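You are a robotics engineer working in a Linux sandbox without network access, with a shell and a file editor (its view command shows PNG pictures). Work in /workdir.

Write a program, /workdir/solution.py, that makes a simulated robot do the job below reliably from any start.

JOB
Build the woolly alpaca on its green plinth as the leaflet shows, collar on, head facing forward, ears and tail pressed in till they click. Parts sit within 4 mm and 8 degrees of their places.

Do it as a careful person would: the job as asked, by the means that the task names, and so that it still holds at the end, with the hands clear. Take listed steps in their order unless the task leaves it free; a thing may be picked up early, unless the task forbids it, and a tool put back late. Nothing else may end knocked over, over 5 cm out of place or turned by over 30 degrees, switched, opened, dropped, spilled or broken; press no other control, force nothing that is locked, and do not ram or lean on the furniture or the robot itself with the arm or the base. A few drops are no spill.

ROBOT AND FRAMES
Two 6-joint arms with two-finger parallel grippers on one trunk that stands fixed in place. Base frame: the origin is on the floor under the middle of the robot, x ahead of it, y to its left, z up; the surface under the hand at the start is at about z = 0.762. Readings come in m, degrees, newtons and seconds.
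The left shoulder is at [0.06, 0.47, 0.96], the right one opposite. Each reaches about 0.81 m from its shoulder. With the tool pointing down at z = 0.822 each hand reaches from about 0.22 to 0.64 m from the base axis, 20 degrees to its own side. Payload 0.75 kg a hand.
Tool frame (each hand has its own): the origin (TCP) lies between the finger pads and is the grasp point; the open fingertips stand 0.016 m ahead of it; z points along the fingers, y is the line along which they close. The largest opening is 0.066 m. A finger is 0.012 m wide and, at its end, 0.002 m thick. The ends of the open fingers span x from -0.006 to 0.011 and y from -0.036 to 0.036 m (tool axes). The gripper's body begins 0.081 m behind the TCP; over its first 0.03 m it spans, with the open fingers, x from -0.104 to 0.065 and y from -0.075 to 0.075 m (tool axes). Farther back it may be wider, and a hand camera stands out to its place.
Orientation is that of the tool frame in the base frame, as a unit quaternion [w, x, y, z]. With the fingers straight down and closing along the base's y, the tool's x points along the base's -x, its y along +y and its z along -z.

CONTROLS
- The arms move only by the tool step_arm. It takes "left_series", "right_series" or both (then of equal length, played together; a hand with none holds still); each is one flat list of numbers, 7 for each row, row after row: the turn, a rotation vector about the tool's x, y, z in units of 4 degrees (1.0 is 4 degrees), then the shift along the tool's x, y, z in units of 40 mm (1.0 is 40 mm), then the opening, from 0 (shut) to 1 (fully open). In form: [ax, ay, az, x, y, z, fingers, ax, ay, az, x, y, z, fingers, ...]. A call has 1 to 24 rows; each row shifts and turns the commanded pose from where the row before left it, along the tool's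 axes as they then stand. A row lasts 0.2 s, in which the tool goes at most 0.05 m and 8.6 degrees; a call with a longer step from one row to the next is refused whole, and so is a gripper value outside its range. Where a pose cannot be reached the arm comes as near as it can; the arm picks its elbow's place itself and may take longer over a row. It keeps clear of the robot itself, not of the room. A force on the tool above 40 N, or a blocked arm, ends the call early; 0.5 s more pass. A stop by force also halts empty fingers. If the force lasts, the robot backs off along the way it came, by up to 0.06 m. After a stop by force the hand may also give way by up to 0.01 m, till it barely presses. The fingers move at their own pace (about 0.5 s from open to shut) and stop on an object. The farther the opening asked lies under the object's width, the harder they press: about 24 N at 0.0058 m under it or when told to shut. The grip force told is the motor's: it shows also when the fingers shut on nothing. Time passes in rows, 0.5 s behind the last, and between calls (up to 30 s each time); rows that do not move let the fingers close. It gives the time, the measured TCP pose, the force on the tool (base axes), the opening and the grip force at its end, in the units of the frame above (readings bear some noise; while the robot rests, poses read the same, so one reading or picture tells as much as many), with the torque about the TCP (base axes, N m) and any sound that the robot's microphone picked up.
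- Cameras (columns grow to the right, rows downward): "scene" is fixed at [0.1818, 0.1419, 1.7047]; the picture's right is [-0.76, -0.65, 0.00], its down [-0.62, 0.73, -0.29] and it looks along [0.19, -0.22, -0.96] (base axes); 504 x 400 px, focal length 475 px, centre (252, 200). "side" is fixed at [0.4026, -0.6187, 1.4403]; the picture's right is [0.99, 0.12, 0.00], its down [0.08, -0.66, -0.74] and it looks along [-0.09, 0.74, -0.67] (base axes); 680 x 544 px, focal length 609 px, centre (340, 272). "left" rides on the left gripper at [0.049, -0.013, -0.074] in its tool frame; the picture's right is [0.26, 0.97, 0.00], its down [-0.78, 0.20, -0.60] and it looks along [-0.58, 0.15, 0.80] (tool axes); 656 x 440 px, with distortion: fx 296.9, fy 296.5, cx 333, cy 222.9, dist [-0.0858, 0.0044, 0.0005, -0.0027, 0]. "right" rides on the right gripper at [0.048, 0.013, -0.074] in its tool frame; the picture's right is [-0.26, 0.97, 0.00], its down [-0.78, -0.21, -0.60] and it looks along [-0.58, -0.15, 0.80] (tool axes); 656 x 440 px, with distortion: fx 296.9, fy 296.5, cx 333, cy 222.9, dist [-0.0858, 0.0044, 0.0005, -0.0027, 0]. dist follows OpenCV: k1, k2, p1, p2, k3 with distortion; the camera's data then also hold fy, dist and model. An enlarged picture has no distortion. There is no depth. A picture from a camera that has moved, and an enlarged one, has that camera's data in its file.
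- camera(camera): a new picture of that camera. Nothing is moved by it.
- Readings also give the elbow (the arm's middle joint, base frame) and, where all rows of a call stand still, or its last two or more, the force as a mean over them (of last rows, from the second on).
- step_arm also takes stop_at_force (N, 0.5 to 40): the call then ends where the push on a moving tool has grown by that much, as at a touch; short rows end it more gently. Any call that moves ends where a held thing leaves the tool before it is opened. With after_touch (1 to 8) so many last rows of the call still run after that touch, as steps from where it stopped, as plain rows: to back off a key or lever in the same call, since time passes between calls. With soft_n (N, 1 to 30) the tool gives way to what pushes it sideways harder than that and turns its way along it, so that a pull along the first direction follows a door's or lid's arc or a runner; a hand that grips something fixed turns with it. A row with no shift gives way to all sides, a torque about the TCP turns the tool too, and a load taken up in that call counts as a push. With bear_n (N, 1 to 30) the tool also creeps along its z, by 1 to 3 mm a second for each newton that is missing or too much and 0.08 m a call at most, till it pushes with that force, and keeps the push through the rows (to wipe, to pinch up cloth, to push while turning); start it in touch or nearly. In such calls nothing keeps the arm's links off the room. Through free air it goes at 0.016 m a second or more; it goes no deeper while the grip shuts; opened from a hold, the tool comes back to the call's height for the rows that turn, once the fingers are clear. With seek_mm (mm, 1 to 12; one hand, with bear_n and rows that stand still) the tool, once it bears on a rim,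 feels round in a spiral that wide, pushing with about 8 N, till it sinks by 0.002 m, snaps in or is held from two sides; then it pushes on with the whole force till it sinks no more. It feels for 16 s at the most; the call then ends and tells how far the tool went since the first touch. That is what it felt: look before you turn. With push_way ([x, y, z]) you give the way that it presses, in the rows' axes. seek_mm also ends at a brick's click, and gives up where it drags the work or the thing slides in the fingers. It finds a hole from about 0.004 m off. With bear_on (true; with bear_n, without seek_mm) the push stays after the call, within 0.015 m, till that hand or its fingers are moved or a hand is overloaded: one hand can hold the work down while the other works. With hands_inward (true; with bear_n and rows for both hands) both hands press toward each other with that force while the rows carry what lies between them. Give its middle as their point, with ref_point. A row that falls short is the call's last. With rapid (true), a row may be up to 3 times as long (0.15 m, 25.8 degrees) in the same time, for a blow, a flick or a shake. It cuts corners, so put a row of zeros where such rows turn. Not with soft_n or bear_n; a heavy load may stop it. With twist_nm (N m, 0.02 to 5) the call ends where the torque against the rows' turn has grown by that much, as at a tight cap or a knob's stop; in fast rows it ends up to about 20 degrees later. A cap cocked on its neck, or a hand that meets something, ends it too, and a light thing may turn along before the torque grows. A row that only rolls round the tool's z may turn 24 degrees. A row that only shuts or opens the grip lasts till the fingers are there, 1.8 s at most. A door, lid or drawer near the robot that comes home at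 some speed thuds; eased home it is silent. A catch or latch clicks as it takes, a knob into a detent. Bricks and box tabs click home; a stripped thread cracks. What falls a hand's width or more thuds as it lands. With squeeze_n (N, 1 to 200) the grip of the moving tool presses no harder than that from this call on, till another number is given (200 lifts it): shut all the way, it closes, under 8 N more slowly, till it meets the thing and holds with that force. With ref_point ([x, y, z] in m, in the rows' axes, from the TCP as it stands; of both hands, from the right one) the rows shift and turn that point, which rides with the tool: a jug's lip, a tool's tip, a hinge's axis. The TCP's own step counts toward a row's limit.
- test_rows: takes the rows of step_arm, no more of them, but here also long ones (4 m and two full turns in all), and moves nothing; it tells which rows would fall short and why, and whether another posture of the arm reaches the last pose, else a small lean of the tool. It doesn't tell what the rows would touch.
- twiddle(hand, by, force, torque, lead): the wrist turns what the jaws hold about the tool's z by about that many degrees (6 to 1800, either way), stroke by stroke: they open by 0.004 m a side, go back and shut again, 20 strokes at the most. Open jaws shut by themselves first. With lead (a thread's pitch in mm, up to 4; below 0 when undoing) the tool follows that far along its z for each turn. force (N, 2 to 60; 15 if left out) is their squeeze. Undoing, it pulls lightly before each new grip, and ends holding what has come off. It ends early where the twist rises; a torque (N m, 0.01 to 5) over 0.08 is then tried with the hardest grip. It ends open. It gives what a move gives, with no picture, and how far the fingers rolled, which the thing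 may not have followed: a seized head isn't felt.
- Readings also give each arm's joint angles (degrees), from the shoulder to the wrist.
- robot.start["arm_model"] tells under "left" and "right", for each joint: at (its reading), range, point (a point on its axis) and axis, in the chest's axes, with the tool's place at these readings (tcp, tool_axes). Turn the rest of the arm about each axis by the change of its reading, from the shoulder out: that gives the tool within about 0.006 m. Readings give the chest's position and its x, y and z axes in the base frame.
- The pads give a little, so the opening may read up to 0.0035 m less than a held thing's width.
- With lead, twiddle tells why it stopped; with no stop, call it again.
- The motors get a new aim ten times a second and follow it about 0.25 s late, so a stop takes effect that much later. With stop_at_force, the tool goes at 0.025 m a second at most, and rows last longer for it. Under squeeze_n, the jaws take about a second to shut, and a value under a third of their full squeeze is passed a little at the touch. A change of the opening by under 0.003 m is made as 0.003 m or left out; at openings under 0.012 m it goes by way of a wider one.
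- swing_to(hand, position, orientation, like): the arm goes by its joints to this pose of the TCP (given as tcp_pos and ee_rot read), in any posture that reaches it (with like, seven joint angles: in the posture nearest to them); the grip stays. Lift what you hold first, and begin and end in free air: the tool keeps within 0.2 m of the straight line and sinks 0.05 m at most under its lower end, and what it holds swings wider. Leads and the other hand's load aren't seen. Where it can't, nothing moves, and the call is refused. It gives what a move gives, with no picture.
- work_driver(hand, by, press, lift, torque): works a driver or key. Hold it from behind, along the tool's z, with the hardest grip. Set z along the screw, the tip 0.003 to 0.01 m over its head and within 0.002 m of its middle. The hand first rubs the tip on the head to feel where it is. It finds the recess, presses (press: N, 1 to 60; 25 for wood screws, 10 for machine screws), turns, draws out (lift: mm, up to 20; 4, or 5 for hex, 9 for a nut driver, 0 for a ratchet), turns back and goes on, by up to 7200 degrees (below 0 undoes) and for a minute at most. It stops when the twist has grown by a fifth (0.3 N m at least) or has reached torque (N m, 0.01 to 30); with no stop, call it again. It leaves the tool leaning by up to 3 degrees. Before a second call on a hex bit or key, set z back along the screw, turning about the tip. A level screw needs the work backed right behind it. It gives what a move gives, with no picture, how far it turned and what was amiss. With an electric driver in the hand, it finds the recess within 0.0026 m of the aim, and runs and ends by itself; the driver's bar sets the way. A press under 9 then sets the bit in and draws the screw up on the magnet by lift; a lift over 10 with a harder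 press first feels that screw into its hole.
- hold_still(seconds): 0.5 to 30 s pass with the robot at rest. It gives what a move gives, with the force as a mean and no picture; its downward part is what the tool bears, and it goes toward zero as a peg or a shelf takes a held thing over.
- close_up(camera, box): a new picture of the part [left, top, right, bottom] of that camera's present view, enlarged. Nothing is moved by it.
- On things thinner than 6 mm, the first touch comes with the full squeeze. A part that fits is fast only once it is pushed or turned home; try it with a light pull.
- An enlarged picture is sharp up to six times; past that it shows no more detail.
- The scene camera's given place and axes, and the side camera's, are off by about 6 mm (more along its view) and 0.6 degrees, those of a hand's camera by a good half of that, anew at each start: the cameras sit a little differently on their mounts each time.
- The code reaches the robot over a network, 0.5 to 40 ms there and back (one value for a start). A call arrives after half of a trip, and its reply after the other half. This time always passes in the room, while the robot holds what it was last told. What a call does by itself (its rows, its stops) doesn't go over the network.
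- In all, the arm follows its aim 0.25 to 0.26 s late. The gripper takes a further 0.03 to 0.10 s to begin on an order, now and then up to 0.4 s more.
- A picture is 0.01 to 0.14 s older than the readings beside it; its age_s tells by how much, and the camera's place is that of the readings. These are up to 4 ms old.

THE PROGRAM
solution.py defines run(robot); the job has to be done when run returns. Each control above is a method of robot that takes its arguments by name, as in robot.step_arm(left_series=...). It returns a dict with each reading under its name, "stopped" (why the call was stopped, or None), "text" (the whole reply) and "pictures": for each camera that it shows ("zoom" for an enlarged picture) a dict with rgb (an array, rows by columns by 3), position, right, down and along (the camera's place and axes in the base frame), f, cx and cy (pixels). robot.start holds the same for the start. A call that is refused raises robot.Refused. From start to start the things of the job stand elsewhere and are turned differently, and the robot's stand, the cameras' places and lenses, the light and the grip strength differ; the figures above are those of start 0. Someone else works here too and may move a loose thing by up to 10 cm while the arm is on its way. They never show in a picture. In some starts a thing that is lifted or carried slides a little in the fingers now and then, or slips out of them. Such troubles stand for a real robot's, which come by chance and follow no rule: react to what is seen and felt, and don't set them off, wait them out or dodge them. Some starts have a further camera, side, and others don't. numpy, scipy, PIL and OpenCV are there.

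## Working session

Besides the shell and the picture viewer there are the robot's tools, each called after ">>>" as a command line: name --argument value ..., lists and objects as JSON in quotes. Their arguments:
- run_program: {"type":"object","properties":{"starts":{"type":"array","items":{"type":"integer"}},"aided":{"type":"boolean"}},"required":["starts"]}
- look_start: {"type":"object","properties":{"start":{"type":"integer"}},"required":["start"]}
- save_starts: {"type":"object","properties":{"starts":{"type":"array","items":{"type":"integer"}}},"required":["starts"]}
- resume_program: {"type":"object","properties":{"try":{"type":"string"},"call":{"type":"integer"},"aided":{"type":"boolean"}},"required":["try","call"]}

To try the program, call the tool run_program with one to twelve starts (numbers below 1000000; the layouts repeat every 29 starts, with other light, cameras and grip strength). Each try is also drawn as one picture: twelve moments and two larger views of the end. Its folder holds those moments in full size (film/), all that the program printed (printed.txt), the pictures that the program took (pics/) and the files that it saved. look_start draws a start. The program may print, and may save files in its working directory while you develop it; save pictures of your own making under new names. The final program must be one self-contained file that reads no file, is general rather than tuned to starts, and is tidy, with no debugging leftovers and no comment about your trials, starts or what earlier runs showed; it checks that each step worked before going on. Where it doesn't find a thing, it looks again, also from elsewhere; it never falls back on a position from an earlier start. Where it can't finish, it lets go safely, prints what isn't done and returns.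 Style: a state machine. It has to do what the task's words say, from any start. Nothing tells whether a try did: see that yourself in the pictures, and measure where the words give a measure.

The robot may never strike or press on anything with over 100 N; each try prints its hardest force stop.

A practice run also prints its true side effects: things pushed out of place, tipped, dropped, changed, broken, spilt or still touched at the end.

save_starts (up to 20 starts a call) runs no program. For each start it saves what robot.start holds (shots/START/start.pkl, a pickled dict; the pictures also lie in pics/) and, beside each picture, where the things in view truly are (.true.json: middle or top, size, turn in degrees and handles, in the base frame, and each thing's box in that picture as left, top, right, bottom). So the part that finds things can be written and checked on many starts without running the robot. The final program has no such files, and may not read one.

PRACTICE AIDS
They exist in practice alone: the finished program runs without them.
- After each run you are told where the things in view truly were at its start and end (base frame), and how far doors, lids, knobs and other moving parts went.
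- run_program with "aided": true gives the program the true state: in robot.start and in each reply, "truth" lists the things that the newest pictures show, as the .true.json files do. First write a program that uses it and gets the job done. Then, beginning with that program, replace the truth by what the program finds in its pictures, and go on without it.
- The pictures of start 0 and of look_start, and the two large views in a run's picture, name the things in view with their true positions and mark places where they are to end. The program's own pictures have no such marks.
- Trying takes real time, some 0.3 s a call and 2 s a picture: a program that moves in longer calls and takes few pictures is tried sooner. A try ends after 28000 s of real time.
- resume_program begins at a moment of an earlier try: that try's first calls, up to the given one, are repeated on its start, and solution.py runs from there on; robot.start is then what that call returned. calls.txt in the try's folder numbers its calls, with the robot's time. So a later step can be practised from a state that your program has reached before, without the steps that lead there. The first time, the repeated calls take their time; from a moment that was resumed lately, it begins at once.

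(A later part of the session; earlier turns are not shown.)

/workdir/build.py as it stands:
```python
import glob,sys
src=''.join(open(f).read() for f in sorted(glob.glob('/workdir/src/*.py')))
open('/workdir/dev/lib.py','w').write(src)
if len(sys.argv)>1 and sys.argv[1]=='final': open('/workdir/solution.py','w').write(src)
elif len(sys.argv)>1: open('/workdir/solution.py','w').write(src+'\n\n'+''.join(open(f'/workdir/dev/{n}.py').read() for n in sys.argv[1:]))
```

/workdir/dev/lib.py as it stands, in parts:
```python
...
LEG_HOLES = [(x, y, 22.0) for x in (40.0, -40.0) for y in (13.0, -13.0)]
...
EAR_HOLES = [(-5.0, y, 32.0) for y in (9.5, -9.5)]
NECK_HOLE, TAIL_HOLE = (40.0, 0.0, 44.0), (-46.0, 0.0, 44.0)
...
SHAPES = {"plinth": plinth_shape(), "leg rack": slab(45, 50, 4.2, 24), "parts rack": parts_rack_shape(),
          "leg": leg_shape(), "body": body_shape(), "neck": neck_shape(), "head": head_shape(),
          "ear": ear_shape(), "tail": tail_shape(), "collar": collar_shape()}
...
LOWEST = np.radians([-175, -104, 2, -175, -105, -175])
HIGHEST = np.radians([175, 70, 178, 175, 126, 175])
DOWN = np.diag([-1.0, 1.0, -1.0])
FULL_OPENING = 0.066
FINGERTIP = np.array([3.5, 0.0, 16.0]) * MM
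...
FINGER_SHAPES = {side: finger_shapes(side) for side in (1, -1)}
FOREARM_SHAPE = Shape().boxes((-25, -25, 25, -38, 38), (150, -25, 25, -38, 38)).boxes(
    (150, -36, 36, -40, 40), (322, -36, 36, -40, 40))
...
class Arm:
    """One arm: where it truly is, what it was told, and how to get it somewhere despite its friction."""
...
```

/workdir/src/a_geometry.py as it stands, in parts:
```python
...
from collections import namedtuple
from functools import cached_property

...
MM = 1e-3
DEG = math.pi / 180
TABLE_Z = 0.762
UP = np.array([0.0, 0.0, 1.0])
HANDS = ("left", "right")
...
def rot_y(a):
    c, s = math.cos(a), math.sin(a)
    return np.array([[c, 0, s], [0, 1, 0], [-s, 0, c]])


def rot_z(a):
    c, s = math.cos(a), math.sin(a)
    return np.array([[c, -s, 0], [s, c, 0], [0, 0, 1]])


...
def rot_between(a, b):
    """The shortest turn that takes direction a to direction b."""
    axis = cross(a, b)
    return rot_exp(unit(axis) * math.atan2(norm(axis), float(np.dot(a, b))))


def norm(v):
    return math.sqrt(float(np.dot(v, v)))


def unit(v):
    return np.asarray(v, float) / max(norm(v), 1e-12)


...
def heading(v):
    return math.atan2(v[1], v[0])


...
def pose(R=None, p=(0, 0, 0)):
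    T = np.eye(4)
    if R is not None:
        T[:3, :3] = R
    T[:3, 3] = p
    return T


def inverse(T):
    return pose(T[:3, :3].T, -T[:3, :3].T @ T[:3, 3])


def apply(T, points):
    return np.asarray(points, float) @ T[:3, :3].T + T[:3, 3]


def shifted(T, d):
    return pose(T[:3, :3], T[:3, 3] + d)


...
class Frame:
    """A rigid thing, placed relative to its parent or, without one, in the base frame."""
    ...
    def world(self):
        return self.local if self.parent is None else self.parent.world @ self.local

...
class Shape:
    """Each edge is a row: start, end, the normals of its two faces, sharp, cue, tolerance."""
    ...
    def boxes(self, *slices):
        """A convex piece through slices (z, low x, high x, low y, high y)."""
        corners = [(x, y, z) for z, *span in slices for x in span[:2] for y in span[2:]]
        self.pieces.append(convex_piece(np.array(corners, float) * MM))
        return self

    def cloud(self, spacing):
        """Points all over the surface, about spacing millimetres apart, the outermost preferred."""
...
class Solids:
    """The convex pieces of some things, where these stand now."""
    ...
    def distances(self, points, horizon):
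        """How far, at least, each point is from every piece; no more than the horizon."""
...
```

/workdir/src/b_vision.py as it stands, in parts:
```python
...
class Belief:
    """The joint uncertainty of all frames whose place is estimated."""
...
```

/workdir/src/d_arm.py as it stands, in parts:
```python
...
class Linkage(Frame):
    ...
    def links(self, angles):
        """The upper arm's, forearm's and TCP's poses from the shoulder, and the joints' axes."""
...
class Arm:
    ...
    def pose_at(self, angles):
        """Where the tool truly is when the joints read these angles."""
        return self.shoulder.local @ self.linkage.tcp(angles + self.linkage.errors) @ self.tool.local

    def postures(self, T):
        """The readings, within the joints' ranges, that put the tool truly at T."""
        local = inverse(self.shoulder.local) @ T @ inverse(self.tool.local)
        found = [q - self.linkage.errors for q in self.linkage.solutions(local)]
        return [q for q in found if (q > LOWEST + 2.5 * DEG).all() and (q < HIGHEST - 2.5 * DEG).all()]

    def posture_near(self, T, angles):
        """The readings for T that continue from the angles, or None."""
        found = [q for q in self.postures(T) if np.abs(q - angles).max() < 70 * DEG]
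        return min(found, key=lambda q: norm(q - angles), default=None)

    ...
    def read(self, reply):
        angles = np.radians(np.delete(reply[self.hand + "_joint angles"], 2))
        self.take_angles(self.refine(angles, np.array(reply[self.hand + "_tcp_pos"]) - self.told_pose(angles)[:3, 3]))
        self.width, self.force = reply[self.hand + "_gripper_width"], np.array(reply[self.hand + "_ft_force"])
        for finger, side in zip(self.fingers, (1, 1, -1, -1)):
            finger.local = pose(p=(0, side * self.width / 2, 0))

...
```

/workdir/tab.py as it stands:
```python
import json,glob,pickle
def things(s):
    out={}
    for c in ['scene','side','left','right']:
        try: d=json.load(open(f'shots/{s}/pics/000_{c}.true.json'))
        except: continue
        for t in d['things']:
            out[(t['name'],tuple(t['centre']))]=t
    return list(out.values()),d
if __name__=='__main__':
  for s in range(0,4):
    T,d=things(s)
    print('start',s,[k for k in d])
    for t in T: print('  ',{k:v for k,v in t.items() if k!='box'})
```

View /workdir/m.png

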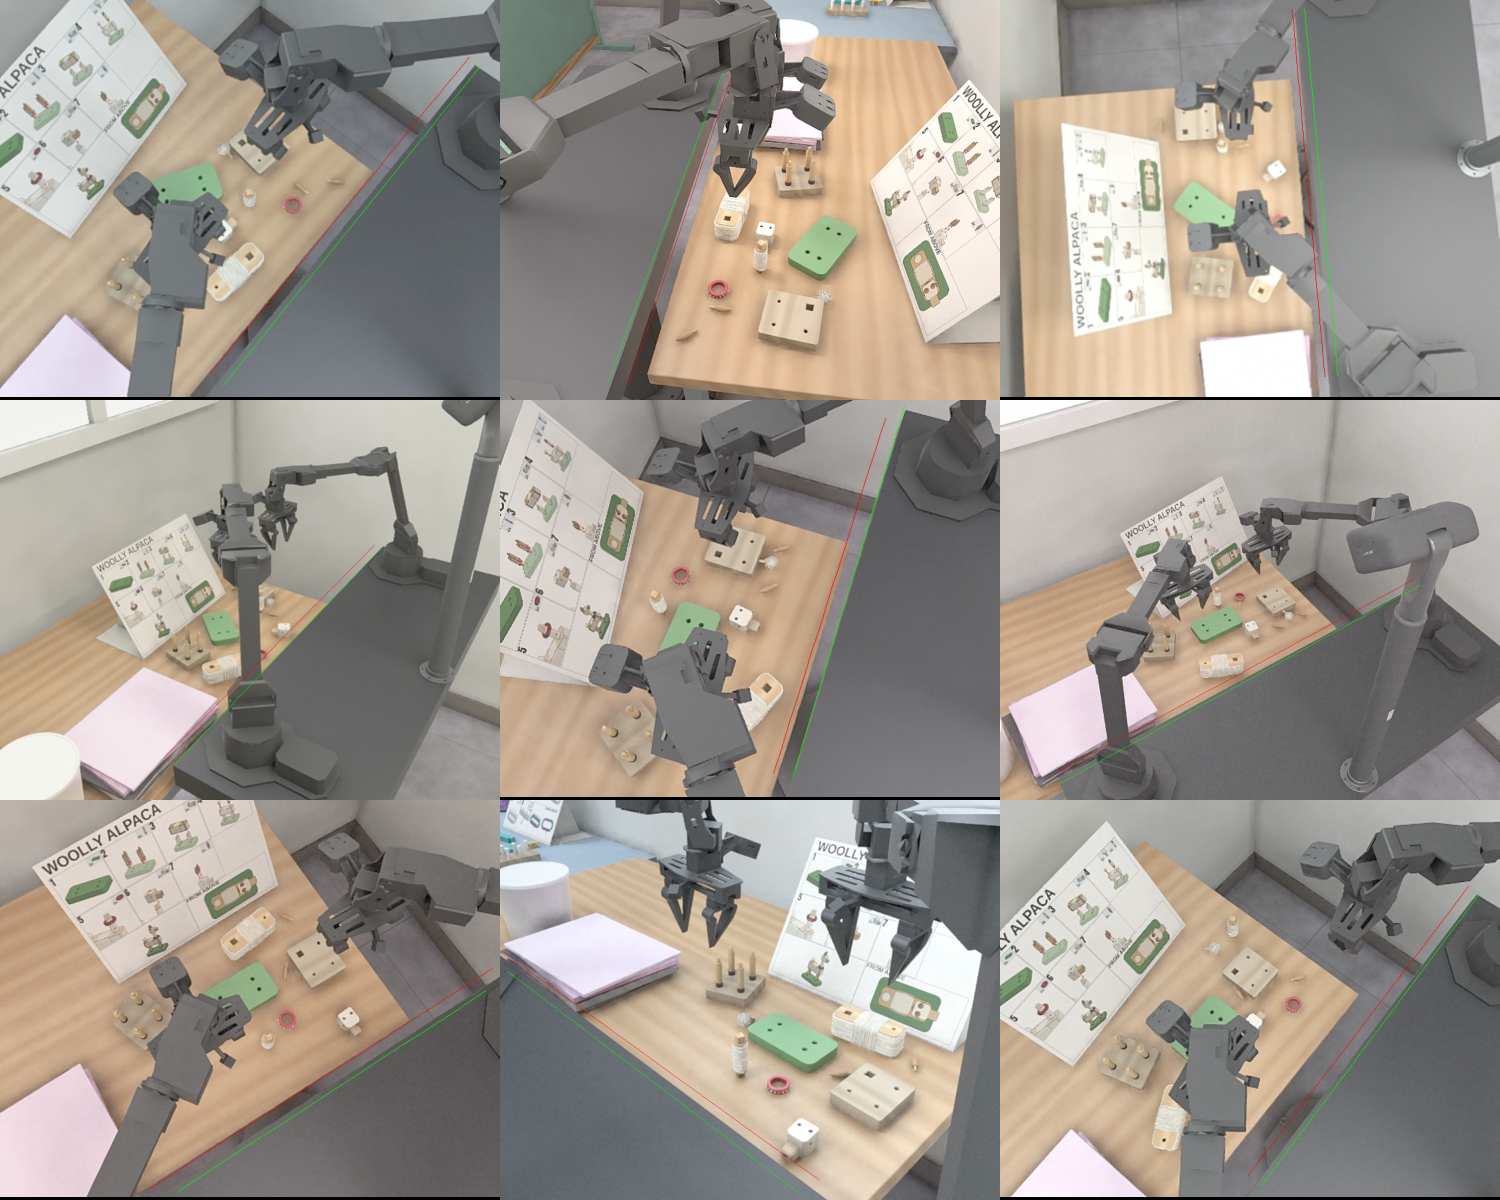

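```bash
cd /workdir; cat > src/e_plan.py <<'EOF'


# ----------------------------------------------------------------------------------------------
# Planning: grasps, ways through the air, and places to watch from
# ----------------------------------------------------------------------------------------------

STAND = Frame("stand", shape=Shape().boxes((700, 90, 188, -620, 620), (838, 90, 188, -620, 620)))
ROOM = 0.03
TIP_CORNERS = np.array([(x, y, 16.0) for x in (-1.5, 8.7) for y in (-1, 1)]) * MM
TILTS = np.arange(-105, 106, 7.5) * DEG

Grasp = namedtuple("Grasp", "arm hold opening angles hover")
Setting = namedtuple("Setting", "seat turn opening angles hover")
Seat = namedtuple("Seat", "kind base local")


@lru_cache(maxsize=64)
def hand_points(palm, opening):
    """Points on a hand (tool frame), and the room that each wants around it."""
    parts = [(palm.cloud(15), 7 * MM)]
    for side, (tip, root) in FINGER_SHAPES.items():
        offset = np.array([0, side * opening / 2, 0])
        parts += [(tip.cloud(4.5) + offset, 0.0), (root.cloud(10) + offset, 2.5 * MM)]
    return np.vstack([p for p, _ in parts]), np.concatenate([np.full(len(p), room) for p, room in parts])


def clearance(arm, angles, opening, solids, load=None, table=True):
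    """The room left around the arm at these readings; load is points of a held part in the tool frame."""
    points, wanted = hand_points(arm.tool.shape, round(opening, 3))
    if load is not None:
        points, wanted = np.vstack([points, load]), np.concatenate([wanted, np.zeros(len(load))])
    _, fore, tool, _ = arm.linkage.links(angles + arm.linkage.errors)
    forearm = apply(arm.shoulder.local @ fore, FOREARM_SHAPE.cloud(35))
    points = np.vstack([apply(arm.shoulder.local @ tool @ arm.tool.local, points), forearm])
    wanted = np.concatenate([wanted, np.full(len(forearm), 10 * MM)])
    height = points[:, 2] - TABLE_Z - wanted
    if not table:
        height = height[wanted > 0]
    return min((solids.distances(points, ROOM + 10 * MM) - wanted).min(), height.min(), ROOM)


def posture_cost(angles):
    """Grows toward the stretched arm, the straight wrist and the far-rolled forearm."""
    _, _, elbow, roll, pitch, spin = np.abs(angles) / DEG
    if elbow < 23 or pitch < 9 or spin > 168:
        return math.inf
    return (max(50 - elbow, 0) / 20) ** 2 + (max(28 - pitch, 0) / 13) ** 2 + (roll / 75) ** 2 + 0.3 * (spin / 180) ** 2


def best_posture(arm, T):
    return min(((posture_cost(q), q) for q in arm.postures(T)), key=lambda pair: pair[0], default=(math.inf, None))


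def crowding(room):
    return math.inf if room < 0.6 * MM else 3 * max(1 - room / (7 * MM), 0) ** 2


def way_up(arm, T, angles, opening, solids, least, load=None):
    """The least room on the way straight up from T, and the readings where the hand is well clear."""
    room, hover = ROOM, None
    for rise in np.arange(0, least + 0.065, 0.011):
        angles = arm.posture_near(shifted(T, rise * UP), angles)
        if angles is None or angles[2] < 17 * DEG:
            break
        here = clearance(arm, angles, opening, solids, load if rise >= least else None, table=rise > 0)
        room = min(room, here)
        if room < 0.6 * MM:
            break
        if rise >= least:
            hover = angles
            if here > 14 * MM:
                break
    return (room, hover) if hover is not None else (0.0, None)


def hold_pose(part, handling, spin, tilt):
    """The tool's pose in the part's frame, the fingertips kept off the table; None if they don't get deep enough."""
    R = rot_z(spin) @ rot_y(-tilt) @ DOWN
    turned = part.world[:3, :3] @ R
    corners = TIP_CORNERS * (1, (handling.width / 2 + 5), 1) - FINGERTIP
    grip_height = apply(part.world, np.array(handling.grip) * MM)[2] - TABLE_Z
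    spare = grip_height + (corners @ turned[2]).min() - 1.0 * MM
    depth = min(handling.depth * MM, spare / max(-turned[2, 2], 0.05))
    if depth < 2.5 * MM or turned[2, 2] > 0.1:
        return None
    return pose(R, np.array(handling.grip) * MM - R @ (FINGERTIP - (0.12 * depth, 0, depth)))


def spins_of(part, handling):
    """The sides that the fingers can come from; for a lying round part, those that keep them about level."""
    upward = part.world[2, :3]
    if handling.spins > 4 and abs(upward[2]) < 0.8:
        level = heading(upward)
        return [(level + side + lean * DEG, (lean / 12) ** 2) for side in (0, math.pi) for lean in (0, 10, -10, 20, -20)]
    return [(k * 2 * math.pi / handling.spins, 0.0) for k in range(handling.spins)]


def openings_for(handling, gaps):
    return [min((handling.width + 2 * gap) * MM, FULL_OPENING) for gap in gaps]


class Planner:
    """Weighs the ways to take one part and set it into a seat, among things that stand still."""

    def __init__(self, part, things, handling=None):
        self.part, self.handling = part, handling or HANDLING[part.name]
        self.around = Solids([t for t in things if t is not part])
        self.all = Solids(things + [part] * (part not in things))

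    def try_grasp(self, arm, hold, angles):
        best, T = (math.inf, None), self.part.world @ hold
        for opening, gap in zip(openings_for(self.handling, (11, 7, 4.5, 2.5)), (11, 7, 4.5, 2.5)):
            floor = crowding(gap * MM) + 0.02 * (11 - gap)
            if floor >= best[0]:
                break
            room, hover = way_up(arm, T, angles, opening, self.all, 0.03)
            cost = max(crowding(room), floor)
            if cost < best[0]:
                best = cost, Grasp(arm, hold, opening, angles, hover)
        return best

    def try_setting(self, arm, hold, seat, turn, angles):
        best, T = (math.inf, None), seat.base.world @ seat.local @ pose(rot_z(turn)) @ hold
        load = apply(inverse(hold), self.part.shape.cloud(6))
        for opening, gap in zip(openings_for(self.handling, (5, 2.5)), (5, 2.5)):
            room, hover = way_up(arm, T, angles, opening, self.around, (self.handling.travel + 8) * MM, load)
            cost = crowding(room) + 0.15 * (5 - gap)
            if cost < best[0]:
                best = cost, Setting(seat, turn, opening, angles, hover)
            if room > 5 * MM:
                break
        return best

    def turns(self, arm, hold, seats):
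        """The reachable ways to have the part in a seat, with their postures' costs."""
        found = []
        for seat in seats:
            place = seat.base.world @ seat.local
            for turn in np.arange(self.handling.turns) * 2 * math.pi / self.handling.turns:
                cost, angles = best_posture(arm, place @ pose(rot_z(turn)) @ hold)
                if cost < 8:
                    found.append((cost, seat, turn, angles))
        return sorted(found, key=lambda option: option[0])

    def setting(self, arm, hold, seats, limit=math.inf):
        """The cost and the best setting of the part held so."""
        best = limit, None
        for cost, seat, turn, angles in self.turns(arm, hold, seats):
            if cost >= best[0]:
                break
            extra, setting = self.try_setting(arm, hold, seat, turn, angles)
            if cost + extra < best[0]:
                best = cost + extra, setting
        return best

    def holds(self, arms):
        """The reachable holds, cheapest first."""
        found = []
        for spin, lean_cost in spins_of(self.part, self.handling):
            for tilt in TILTS:
                hold = hold_pose(self.part, self.handling, spin, tilt)
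                if hold is None:
                    continue
                wish = ((abs(tilt) / DEG - self.handling.tilt) / 30) ** 2 + min(max(-tilt / (20 * DEG), 0), 1.5)
                for arm in arms:
                    cost, angles = best_posture(arm, self.part.world @ hold)
                    if cost < 8:
                        found.append((0.6 * cost + wish + lean_cost, arm, tilt, hold, angles))
        return sorted(found, key=lambda option: option[0])

    def plan(self, arms, seats, limit=14.0):
        """The cost, grasp and setting of the best way; the last two are None if there is none."""
        best, hopeless = (limit, None, None), {}
        for cost, arm, tilt, hold, angles in self.holds(arms):
            if cost >= best[0]:
                break
            alike = (arm, tilt) if self.handling.turns > 4 else None
            if alike and cost + hopeless.get(alike, 0) >= best[0]:
                continue
            options = self.turns(arm, hold, seats)
            hopeless[alike] = options[0][0] if options else math.inf
            if cost + hopeless[alike] >= best[0]:
                continue
            extra, grasp = self.try_grasp(arm, hold, angles)
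            if cost + extra + hopeless[alike] >= best[0]:
                continue
            hopeless[alike], setting = self.setting(arm, hold, seats, best[0] - cost - extra)
            if setting:
                best = cost + extra + hopeless[alike], grasp, setting
        return best


def way_room(arm, path, solids, load):
    """By how much the path has more room than it should: 2 cm, or less where it nears a tight end."""
    dense = np.vstack([np.linspace(a, b, 2 + int(np.abs((b - a) * (1, 1, 1, 0.4, 0.5, 0.25)).max() / (2.5 * DEG)))
                       for a, b in zip(path, path[1:])])
    places = np.array([arm.pose_at(q)[:3, 3] for q in dense])
    gone = np.concatenate([[0], np.cumsum(np.linalg.norm(np.diff(places, axis=0), axis=1))])
    first, last = (clearance(arm, q, arm.width, solids, load) for q in (path[0], path[-1]))
    wanted = np.minimum(np.minimum(first + 0.12 * gone, last + 0.12 * (gone[-1] - gone)) - 2.5 * MM, 0.02)
    worst = ROOM
    for angles, need in zip(dense, wanted):
        worst = min(worst, clearance(arm, angles, arm.width, solids, load) - need)
        if worst < -0.025:
            break
    return worst


def find_way(arm, goal, solids, load=None):
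    """A path of readings to the goal, over things if need be, and its spare room."""
    start, middle = arm.angles, (arm.angles + goal) / 2
    paths = [[goal]]
    for shoulder, elbow, waist in ((-5, 2, 0), (-11, 7, 0), (-18, 15, 0), (-16, 4, 0), (-28, 26, 0), (-28, 12, 0),
                                   (-30, 30, -15), (-42, 38, -8), (-50, 36, -20)):
        lift = np.radians([waist, shoulder, elbow, 0, 0, 0])
        vias = ([middle], [0.8 * start + 0.2 * goal], [0.2 * start + 0.8 * goal], [start, goal])
        paths += [[np.clip(q + lift, LOWEST + 0.1, HIGHEST - 0.1) for q in via] + [goal] for via in vias]
    best = None, -math.inf
    for path in paths:
        room = way_room(arm, [start] + path, solids, load)
        if room > best[1]:
            best = path, room
        if room >= 0:
            break
    return best


def viewing_pose(arm, target, bearing, elevation, distance, roll=0.0):
    """The tool's pose that has the target in the clear part of its camera's picture, seen along the bearing."""
    sight = rot_z(bearing) @ rot_y(elevation) @ np.array([1.0, 0, 0])
    frame = rot_z(bearing) @ rot_y(elevation - math.pi / 2) @ DOWN @ rot_z(roll)
    mount = arm.camera.local
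    R = frame @ rot_between(mount[:3, :3] @ unit((0, -0.36, 1)), UP)
    return pose(R, target - distance * sight - R @ mount[:3, 3])
EOF
sed -i 's/from functools import cached_property/from functools import cached_property, lru_cache/' src/a_geometry.py
cat > dev/truth.py <<'EOF'
NM={'alpaca plinth':('plinth',(0,0,11)),'parts rack':('parts rack',(0,0,12)),'leg rack':('leg rack',(0,0,12)),'alpaca leg':('leg',(0,0,25)),'alpaca body':('body',(0,0,22)),'alpaca neck':('neck',(0,0,27)),'alpaca head':('head',(10,0,16)),'beaded collar':('collar',(0,0,5.5)),'alpaca ear':('ear',(0,0,10)),'pompom tail':('tail',(0,0,8))}
ZZ={'plinth':0,'parts rack':0,'leg rack':0,'leg':24,'body':2.3,'neck':14,'head':0,'collar':0}
def from_truth(T):
    out=[]
    for t in T:
        R=rot_z(t['yaw']*DEG)
        if t['name'] in NM:
            n,c=NM[t['name']]
            if n not in ZZ: R=R@rot_y(t['tilt']*DEG)
            p=np.array(t['centre'])-R@np.array(c)*MM
            if n in ZZ: p[2]=TABLE_Z+ZZ[n]*MM
            out.append(Frame(n,pose(R,p),None,SHAPES[n]))
        elif 'leaflet' in t['name']:
            R=rot_z((t['yaw']+90)*DEG);p=np.array(t['centre'])-R[:,0]*.0965;p[2]=TABLE_Z
            out.append(Frame('leaflet',pose(R,p),None,SHAPES['leaflet']))
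        elif t['name']=='folder' and t['centre'][2]>.805:
            out.append(Frame('clutter',pose(R,t['centre']),None,Shape().boxes((-48,-170,170,-135,135),(5,-170,170,-135,135))))
    return out
EOF
cat > dev/t4.py <<'EOF'
exec(open('/workdir/dev/meas.py').read());exec(open('/workdir/dev/truth.py').read())
import tab,time
def seats_on(kind,base,holes): return [Seat(kind,base,pose(p=np.array(h)*MM)) for h in holes]
for s in map(int,sys.argv[1:]):
    class R: start=pickle.load(open(f'shots/{s}/start.pkl','rb'))
    bel=Belief();arms=[Arm(R,h,bel) for h in HANDS];things=from_truth(tab.things(s)[0])+[STAND];out='%2d '%s;t0=time.time()
    get=lambda n:[t for t in things if t.name==n];done=[]
    def do(kind,seats):
        global out
        parts=[p for p in get(kind) if p not in done]
        if not parts: out+='| no '+kind;return None,seats[0]
        plans=[(Planner(p,things).plan(arms,seats),p) for p in parts];(c,g,st),p=min(plans,key=lambda x:x[0][0])
        if g is None: out+='| %s XXX '%kind[:2];seat,turn=seats[0],0
        else: out+='| %s %s%.0f %.1f '%(kind[:2],g.arm.hand[0],math.copysign(math.acos(-g.hold[2,2])/DEG,-g.hold[2,0]),c);seat,turn=st.seat,st.turn
        p.parent,p.local=seat.base,seat.local@pose(rot_z(turn));done.append(p);return p,seat
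    pl=get('plinth')[0];S=seats_on('leg',pl,LEG_HOLES);S.sort(key=lambda x:-norm((pl.world@x.local)[:3,3]-arms[0].origin))
    for x in S: do('leg',[x])
    body,_=do('body',seats_on('body',pl,[(0,0,77)]));do('tail',seats_on('tail',body,[TAIL_HOLE]));do('neck',seats_on('neck',body,[NECK_HOLE]));do('collar',seats_on('collar',body,[NECK_HOLE]))
    head,_=do('head',seats_on('head',body,[(40,0,100)]))
    if head:
        S=seats_on('ear',head,EAR_HOLES);S.sort(key=lambda x:-norm((head.world@x.local)[:3,3]-arms[1].origin))
        for x in S: do('ear',[x])
    print(out,'%.0fs'%(time.time()-t0),flush=True)
EOF
python3 build.py; python3 -c "
import tab
for s in (0,7,17): print([(t['name'],t['centre'],t['size'],t['yaw'],t['tilt']) for t in tab.things(s)[0] if 'ear' in t['name'] or 'tail' in t['name']])"; timeout 500 python3 dev/t4.py 0 1 2
```

```text
[('alpaca ear', [0.296, -0.168, 0.768], [0.012, 0.012, 0.04], 88.0, 90), ('alpaca ear', [0.249, -0.227, 0.768], [0.012, 0.012, 0.04], -142.0, 90), ('pompom tail', [0.47, -0.128, 0.771], [0.024, 0.024, 0.039], 178.0, 69)]
[('alpaca ear', [0.327, -0.146, 0.768], [0.012, 0.012, 0.04], 45.0, 90), ('alpaca ear', [0.328, -0.239, 0.768], [0.012, 0.012, 0.04], -143.0, 90), ('pompom tail', [0.345, -0.195, 0.776], [0.024, 0.024, 0.039], -168.0, 109)]
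[('alpaca ear', [0.241, -0.013, 0.768], [0.012, 0.012, 0.04], -98.0, 90), ('alpaca ear', [0.291, -0.147, 0.768], [0.012, 0.012, 0.04], -162.0, 90), ('pompom tail', [0.433, -0.218, 0.79], [0.024, 0.024, 0.039], 20.0, 16)]
 0 | le l38 0.2 | le l38 0.4 | le l38 0.4 | le l30 0.4 | bo r23 0.1 | ta XXX | ne l30 0.3 | co r15 1.5 | he XXX | ea r75 0.3 | ea r90 3.5  3s
 1 | le l30 0.4 | le l38 0.6 | le l52 0.5 | le l38 0.5 | bo l15 0.1 | ta r38 5.6 | ne r38 0.3 | co l23 1.5 | he l23 0.1 | ea r82 0.5 | ea r90 0.9  5s
 2 | le l38 0.3 | le l30 0.4 | le l30 0.3 | le l30 0.5 | bo l15 0.3 | ta r68 0.7 | ne r38 0.2 | co l23 1.5 | he XXX | ea r82 2.1 | ea XXX  3s
```

```bash
cd /workdir; (timeout 550 python3 dev/t4.py $(seq 3 15) > /tmp/a.txt &  timeout 550 python3 dev/t4.py $(seq 16 28) > /tmp/b.txt; wait); cat /tmp/a.txt /tmp/b.txt
```

```text
 3 | le l30 0.3 | le l30 0.4 | le l60 0.4 | le l60 0.5 | bo l15 0.2 | ta l82 3.1 | ne l30 0.3 | co l23 1.6 | he XXX | ea r75 0.4 | ea r75 0.5  5s
 4 | le r30 0.3 | le l30 0.4 | le l60 0.3 | le l60 0.4 | bo l15 0.1 | ta r68 0.5 | ne r38 0.4 | co r30 1.5 | he l8 0.6 | ea r90 2.1 | ea l90 1.9  2s
 5 | le l38 0.2 | le r38 0.2 | le l38 0.3 | le l38 0.4 | bo r15 0.0 | ta r30 3.3 | ne l38 0.2 | co r23 1.5 | he r30 0.4 | ea l82 0.4 | ea r68 1.1  2s
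 6 | le r30 0.3 | le l45 0.3 | le l38 0.3 | le l38 0.3 | bo r15 0.1 | ta l90 5.9 | ne l38 0.2 | co r23 1.5 | he r23 0.3 | ea r-60 4.2 | ea XXX  3s
 7 | le l38 0.4 | le l38 0.5 | le l60 0.4 | le l30 0.5 | bo r15 0.1 | ta r-60 3.5 | ne r38 0.5 | co r23 1.5 | he r23 0.2 | ea r90 2.6 | ea r98 2.6  3s
 8 | le r30 0.3 | le r30 0.5 | le l38 0.2 | le l38 0.4 | bo r15 0.1 | ta r68 0.9 | ne r30 0.5 | co r23 1.5 | he XXX | ea r75 0.3 | ea r82 0.7  2s
 9 | le l38 0.3 | le l38 0.4 | le l30 0.4 | le l30 0.3 | bo l15 0.6 | ta r68 0.5 | ne r38 0.3 | co r23 1.5 | he r-15 1.3 | ea r82 0.5 | ea l98 2.6  5s
10 | le r38 0.4 | le l30 0.4 | le l30 0.4 | le l60 0.3 | bo l15 0.3 | ta r45 0.9 | ne r38 0.4 | co r23 1.5 | he XXX | ea r82 0.6 | ea r68 1.3  5s
11 | le r38 0.4 | le r60 0.8 | le l38 0.3 | le l45 0.8 | bo l38 2.3 | ta r-45 3.9 | ne l45 0.2 | co r23 1.7 | he r15 0.3 | ea l90 2.7 | ea r98 1.6  4s
12 | le r38 0.4 | le r38 0.4 | le l38 0.3 | le l30 0.4 | bo r15 0.1 | ta r68 0.8 | ne r52 0.5 | co r15 1.6 | he r23 0.8 | ea l60 0.7 | ea r82 2.0  3s
13 | le l38 0.3 | le l30 0.4 | le l30 0.4 | le l30 0.5 | bo r15 0.1 | ta XXX | ne r38 0.3 | co l23 1.5 | he r30 0.3 | ea r90 1.8 | ea XXX  3s
14 | le l38 0.2 | le l38 0.4 | le l30 0.4 | le l30 0.5 | bo l23 0.3 | ta r90 4.3 | ne l38 0.3 | co l23 1.5 | he XXX | ea r60 0.7 | ea l60 2.4  2s
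15 | le l30 0.4 | le l30 0.4 | le l30 0.5 | le l60 0.3 | bo l8 0.1 | ta l82 3.7 | ne r38 0.3 | co r23 1.5 | he XXX | ea r75 0.5 | ea l105 5.3  2s
16 | le l38 0.2 | le l38 0.4 | le l30 0.4 | le l30 0.5 | bo r15 0.1 | ta r82 1.2 | ne r38 0.3 | co l23 1.5 | he XXX | ea r75 0.5 | ea r82 1.0  3s
17 | le l45 0.3 | le l38 0.3 | le l38 0.2 | le l38 0.3 | bo r15 0.0 | ta r30 3.6 | ne r38 0.2 | co r23 1.4 | he XXX | ea r82 0.6 | ea r90 2.5  4s
18 | le l30 0.3 | le l30 0.5 | le l30 0.5 | le l30 0.6 | bo l15 0.1 | ta r68 0.9 | ne l38 0.1 | co XXX | he r23 0.2 | ea r75 0.8 | ea l-90 3.8  2s
19 | le l38 0.3 | le l30 0.4 | le l30 0.4 | le l30 0.4 | bo r23 0.2 | ta r52 1.5 | ne r38 0.3 | co r23 1.6 | he r23 0.2 | ea r75 0.4 | ea r82 1.2  2s
20 | le l30 0.4 | le l30 0.4 | le l30 0.4 | le l30 0.5 | bo l15 0.1 | ta r90 7.3 | ne r38 0.3 | co l30 1.5 | he r30 0.5 | ea r82 0.6 | ea XXX  2s
21 | le l38 0.3 | le l30 0.4 | le l30 0.4 | le l30 0.5 | bo l23 0.3 | ta l75 2.5 | ne r45 0.2 | co l23 1.5 | he l15 0.5 | ea XXX | ea XXX  3s
22 | le l30 0.4 | le l30 0.5 | le l60 0.4 | le l30 0.5 | bo l15 0.1 | ta r75 2.6 | ne l38 0.1 | co l-30 3.3 | he r60 4.2 | ea r82 0.7 | ea r-60 2.2  2s
23 | le l38 0.3 | le l30 0.4 | le l30 0.4 | le l30 0.5 | bo l23 0.5 | ta r75 2.8 | ne l38 0.2 | co l23 1.5 | he l23 0.3 | ea r75 1.0 | ea XXX  2s
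24 | le l38 0.3 | le l38 0.3 | le l30 0.4 | le l30 0.3 | bo l30 0.9 | ta l75 1.9 | ne l38 0.2 | co r30 1.7 | he l52 2.1 | ea l82 0.5 | ea l60 1.3  2s
25 | le l30 0.4 | le l30 0.6 | le l60 0.5 | le l38 0.6 | bo l15 0.1 | ta r45 2.6 | ne r38 0.3 | co r23 1.5 | he r15 0.2 | ea r82 1.6 | ea r60 3.2  3s
26 | le l38 0.4 | le l30 0.5 | le l30 0.4 | le l30 0.5 | bo l15 0.1 | ta r75 0.9 | ne r45 0.3 | co XXX | he l30 0.4 | ea l75 1.0 | ea r-75 4.7  2s
27 | le l38 0.2 | le r38 0.5 | le l30 0.4 | le l38 0.6 | bo l23 0.4 | ta r45 0.9 | ne r38 0.2 | co r15 2.3 | he l38 0.9 | ea r75 0.5 | ea r90 1.8  2s
28 | le l30 0.4 | le l30 0.6 | le l60 0.5 | le l38 0.6 | bo l15 0.1 | ta r75 1.1 | ne r38 0.3 | co r23 2.4 | he l15 0.3 | ea XXX | ea r-90 6.2  3s
```

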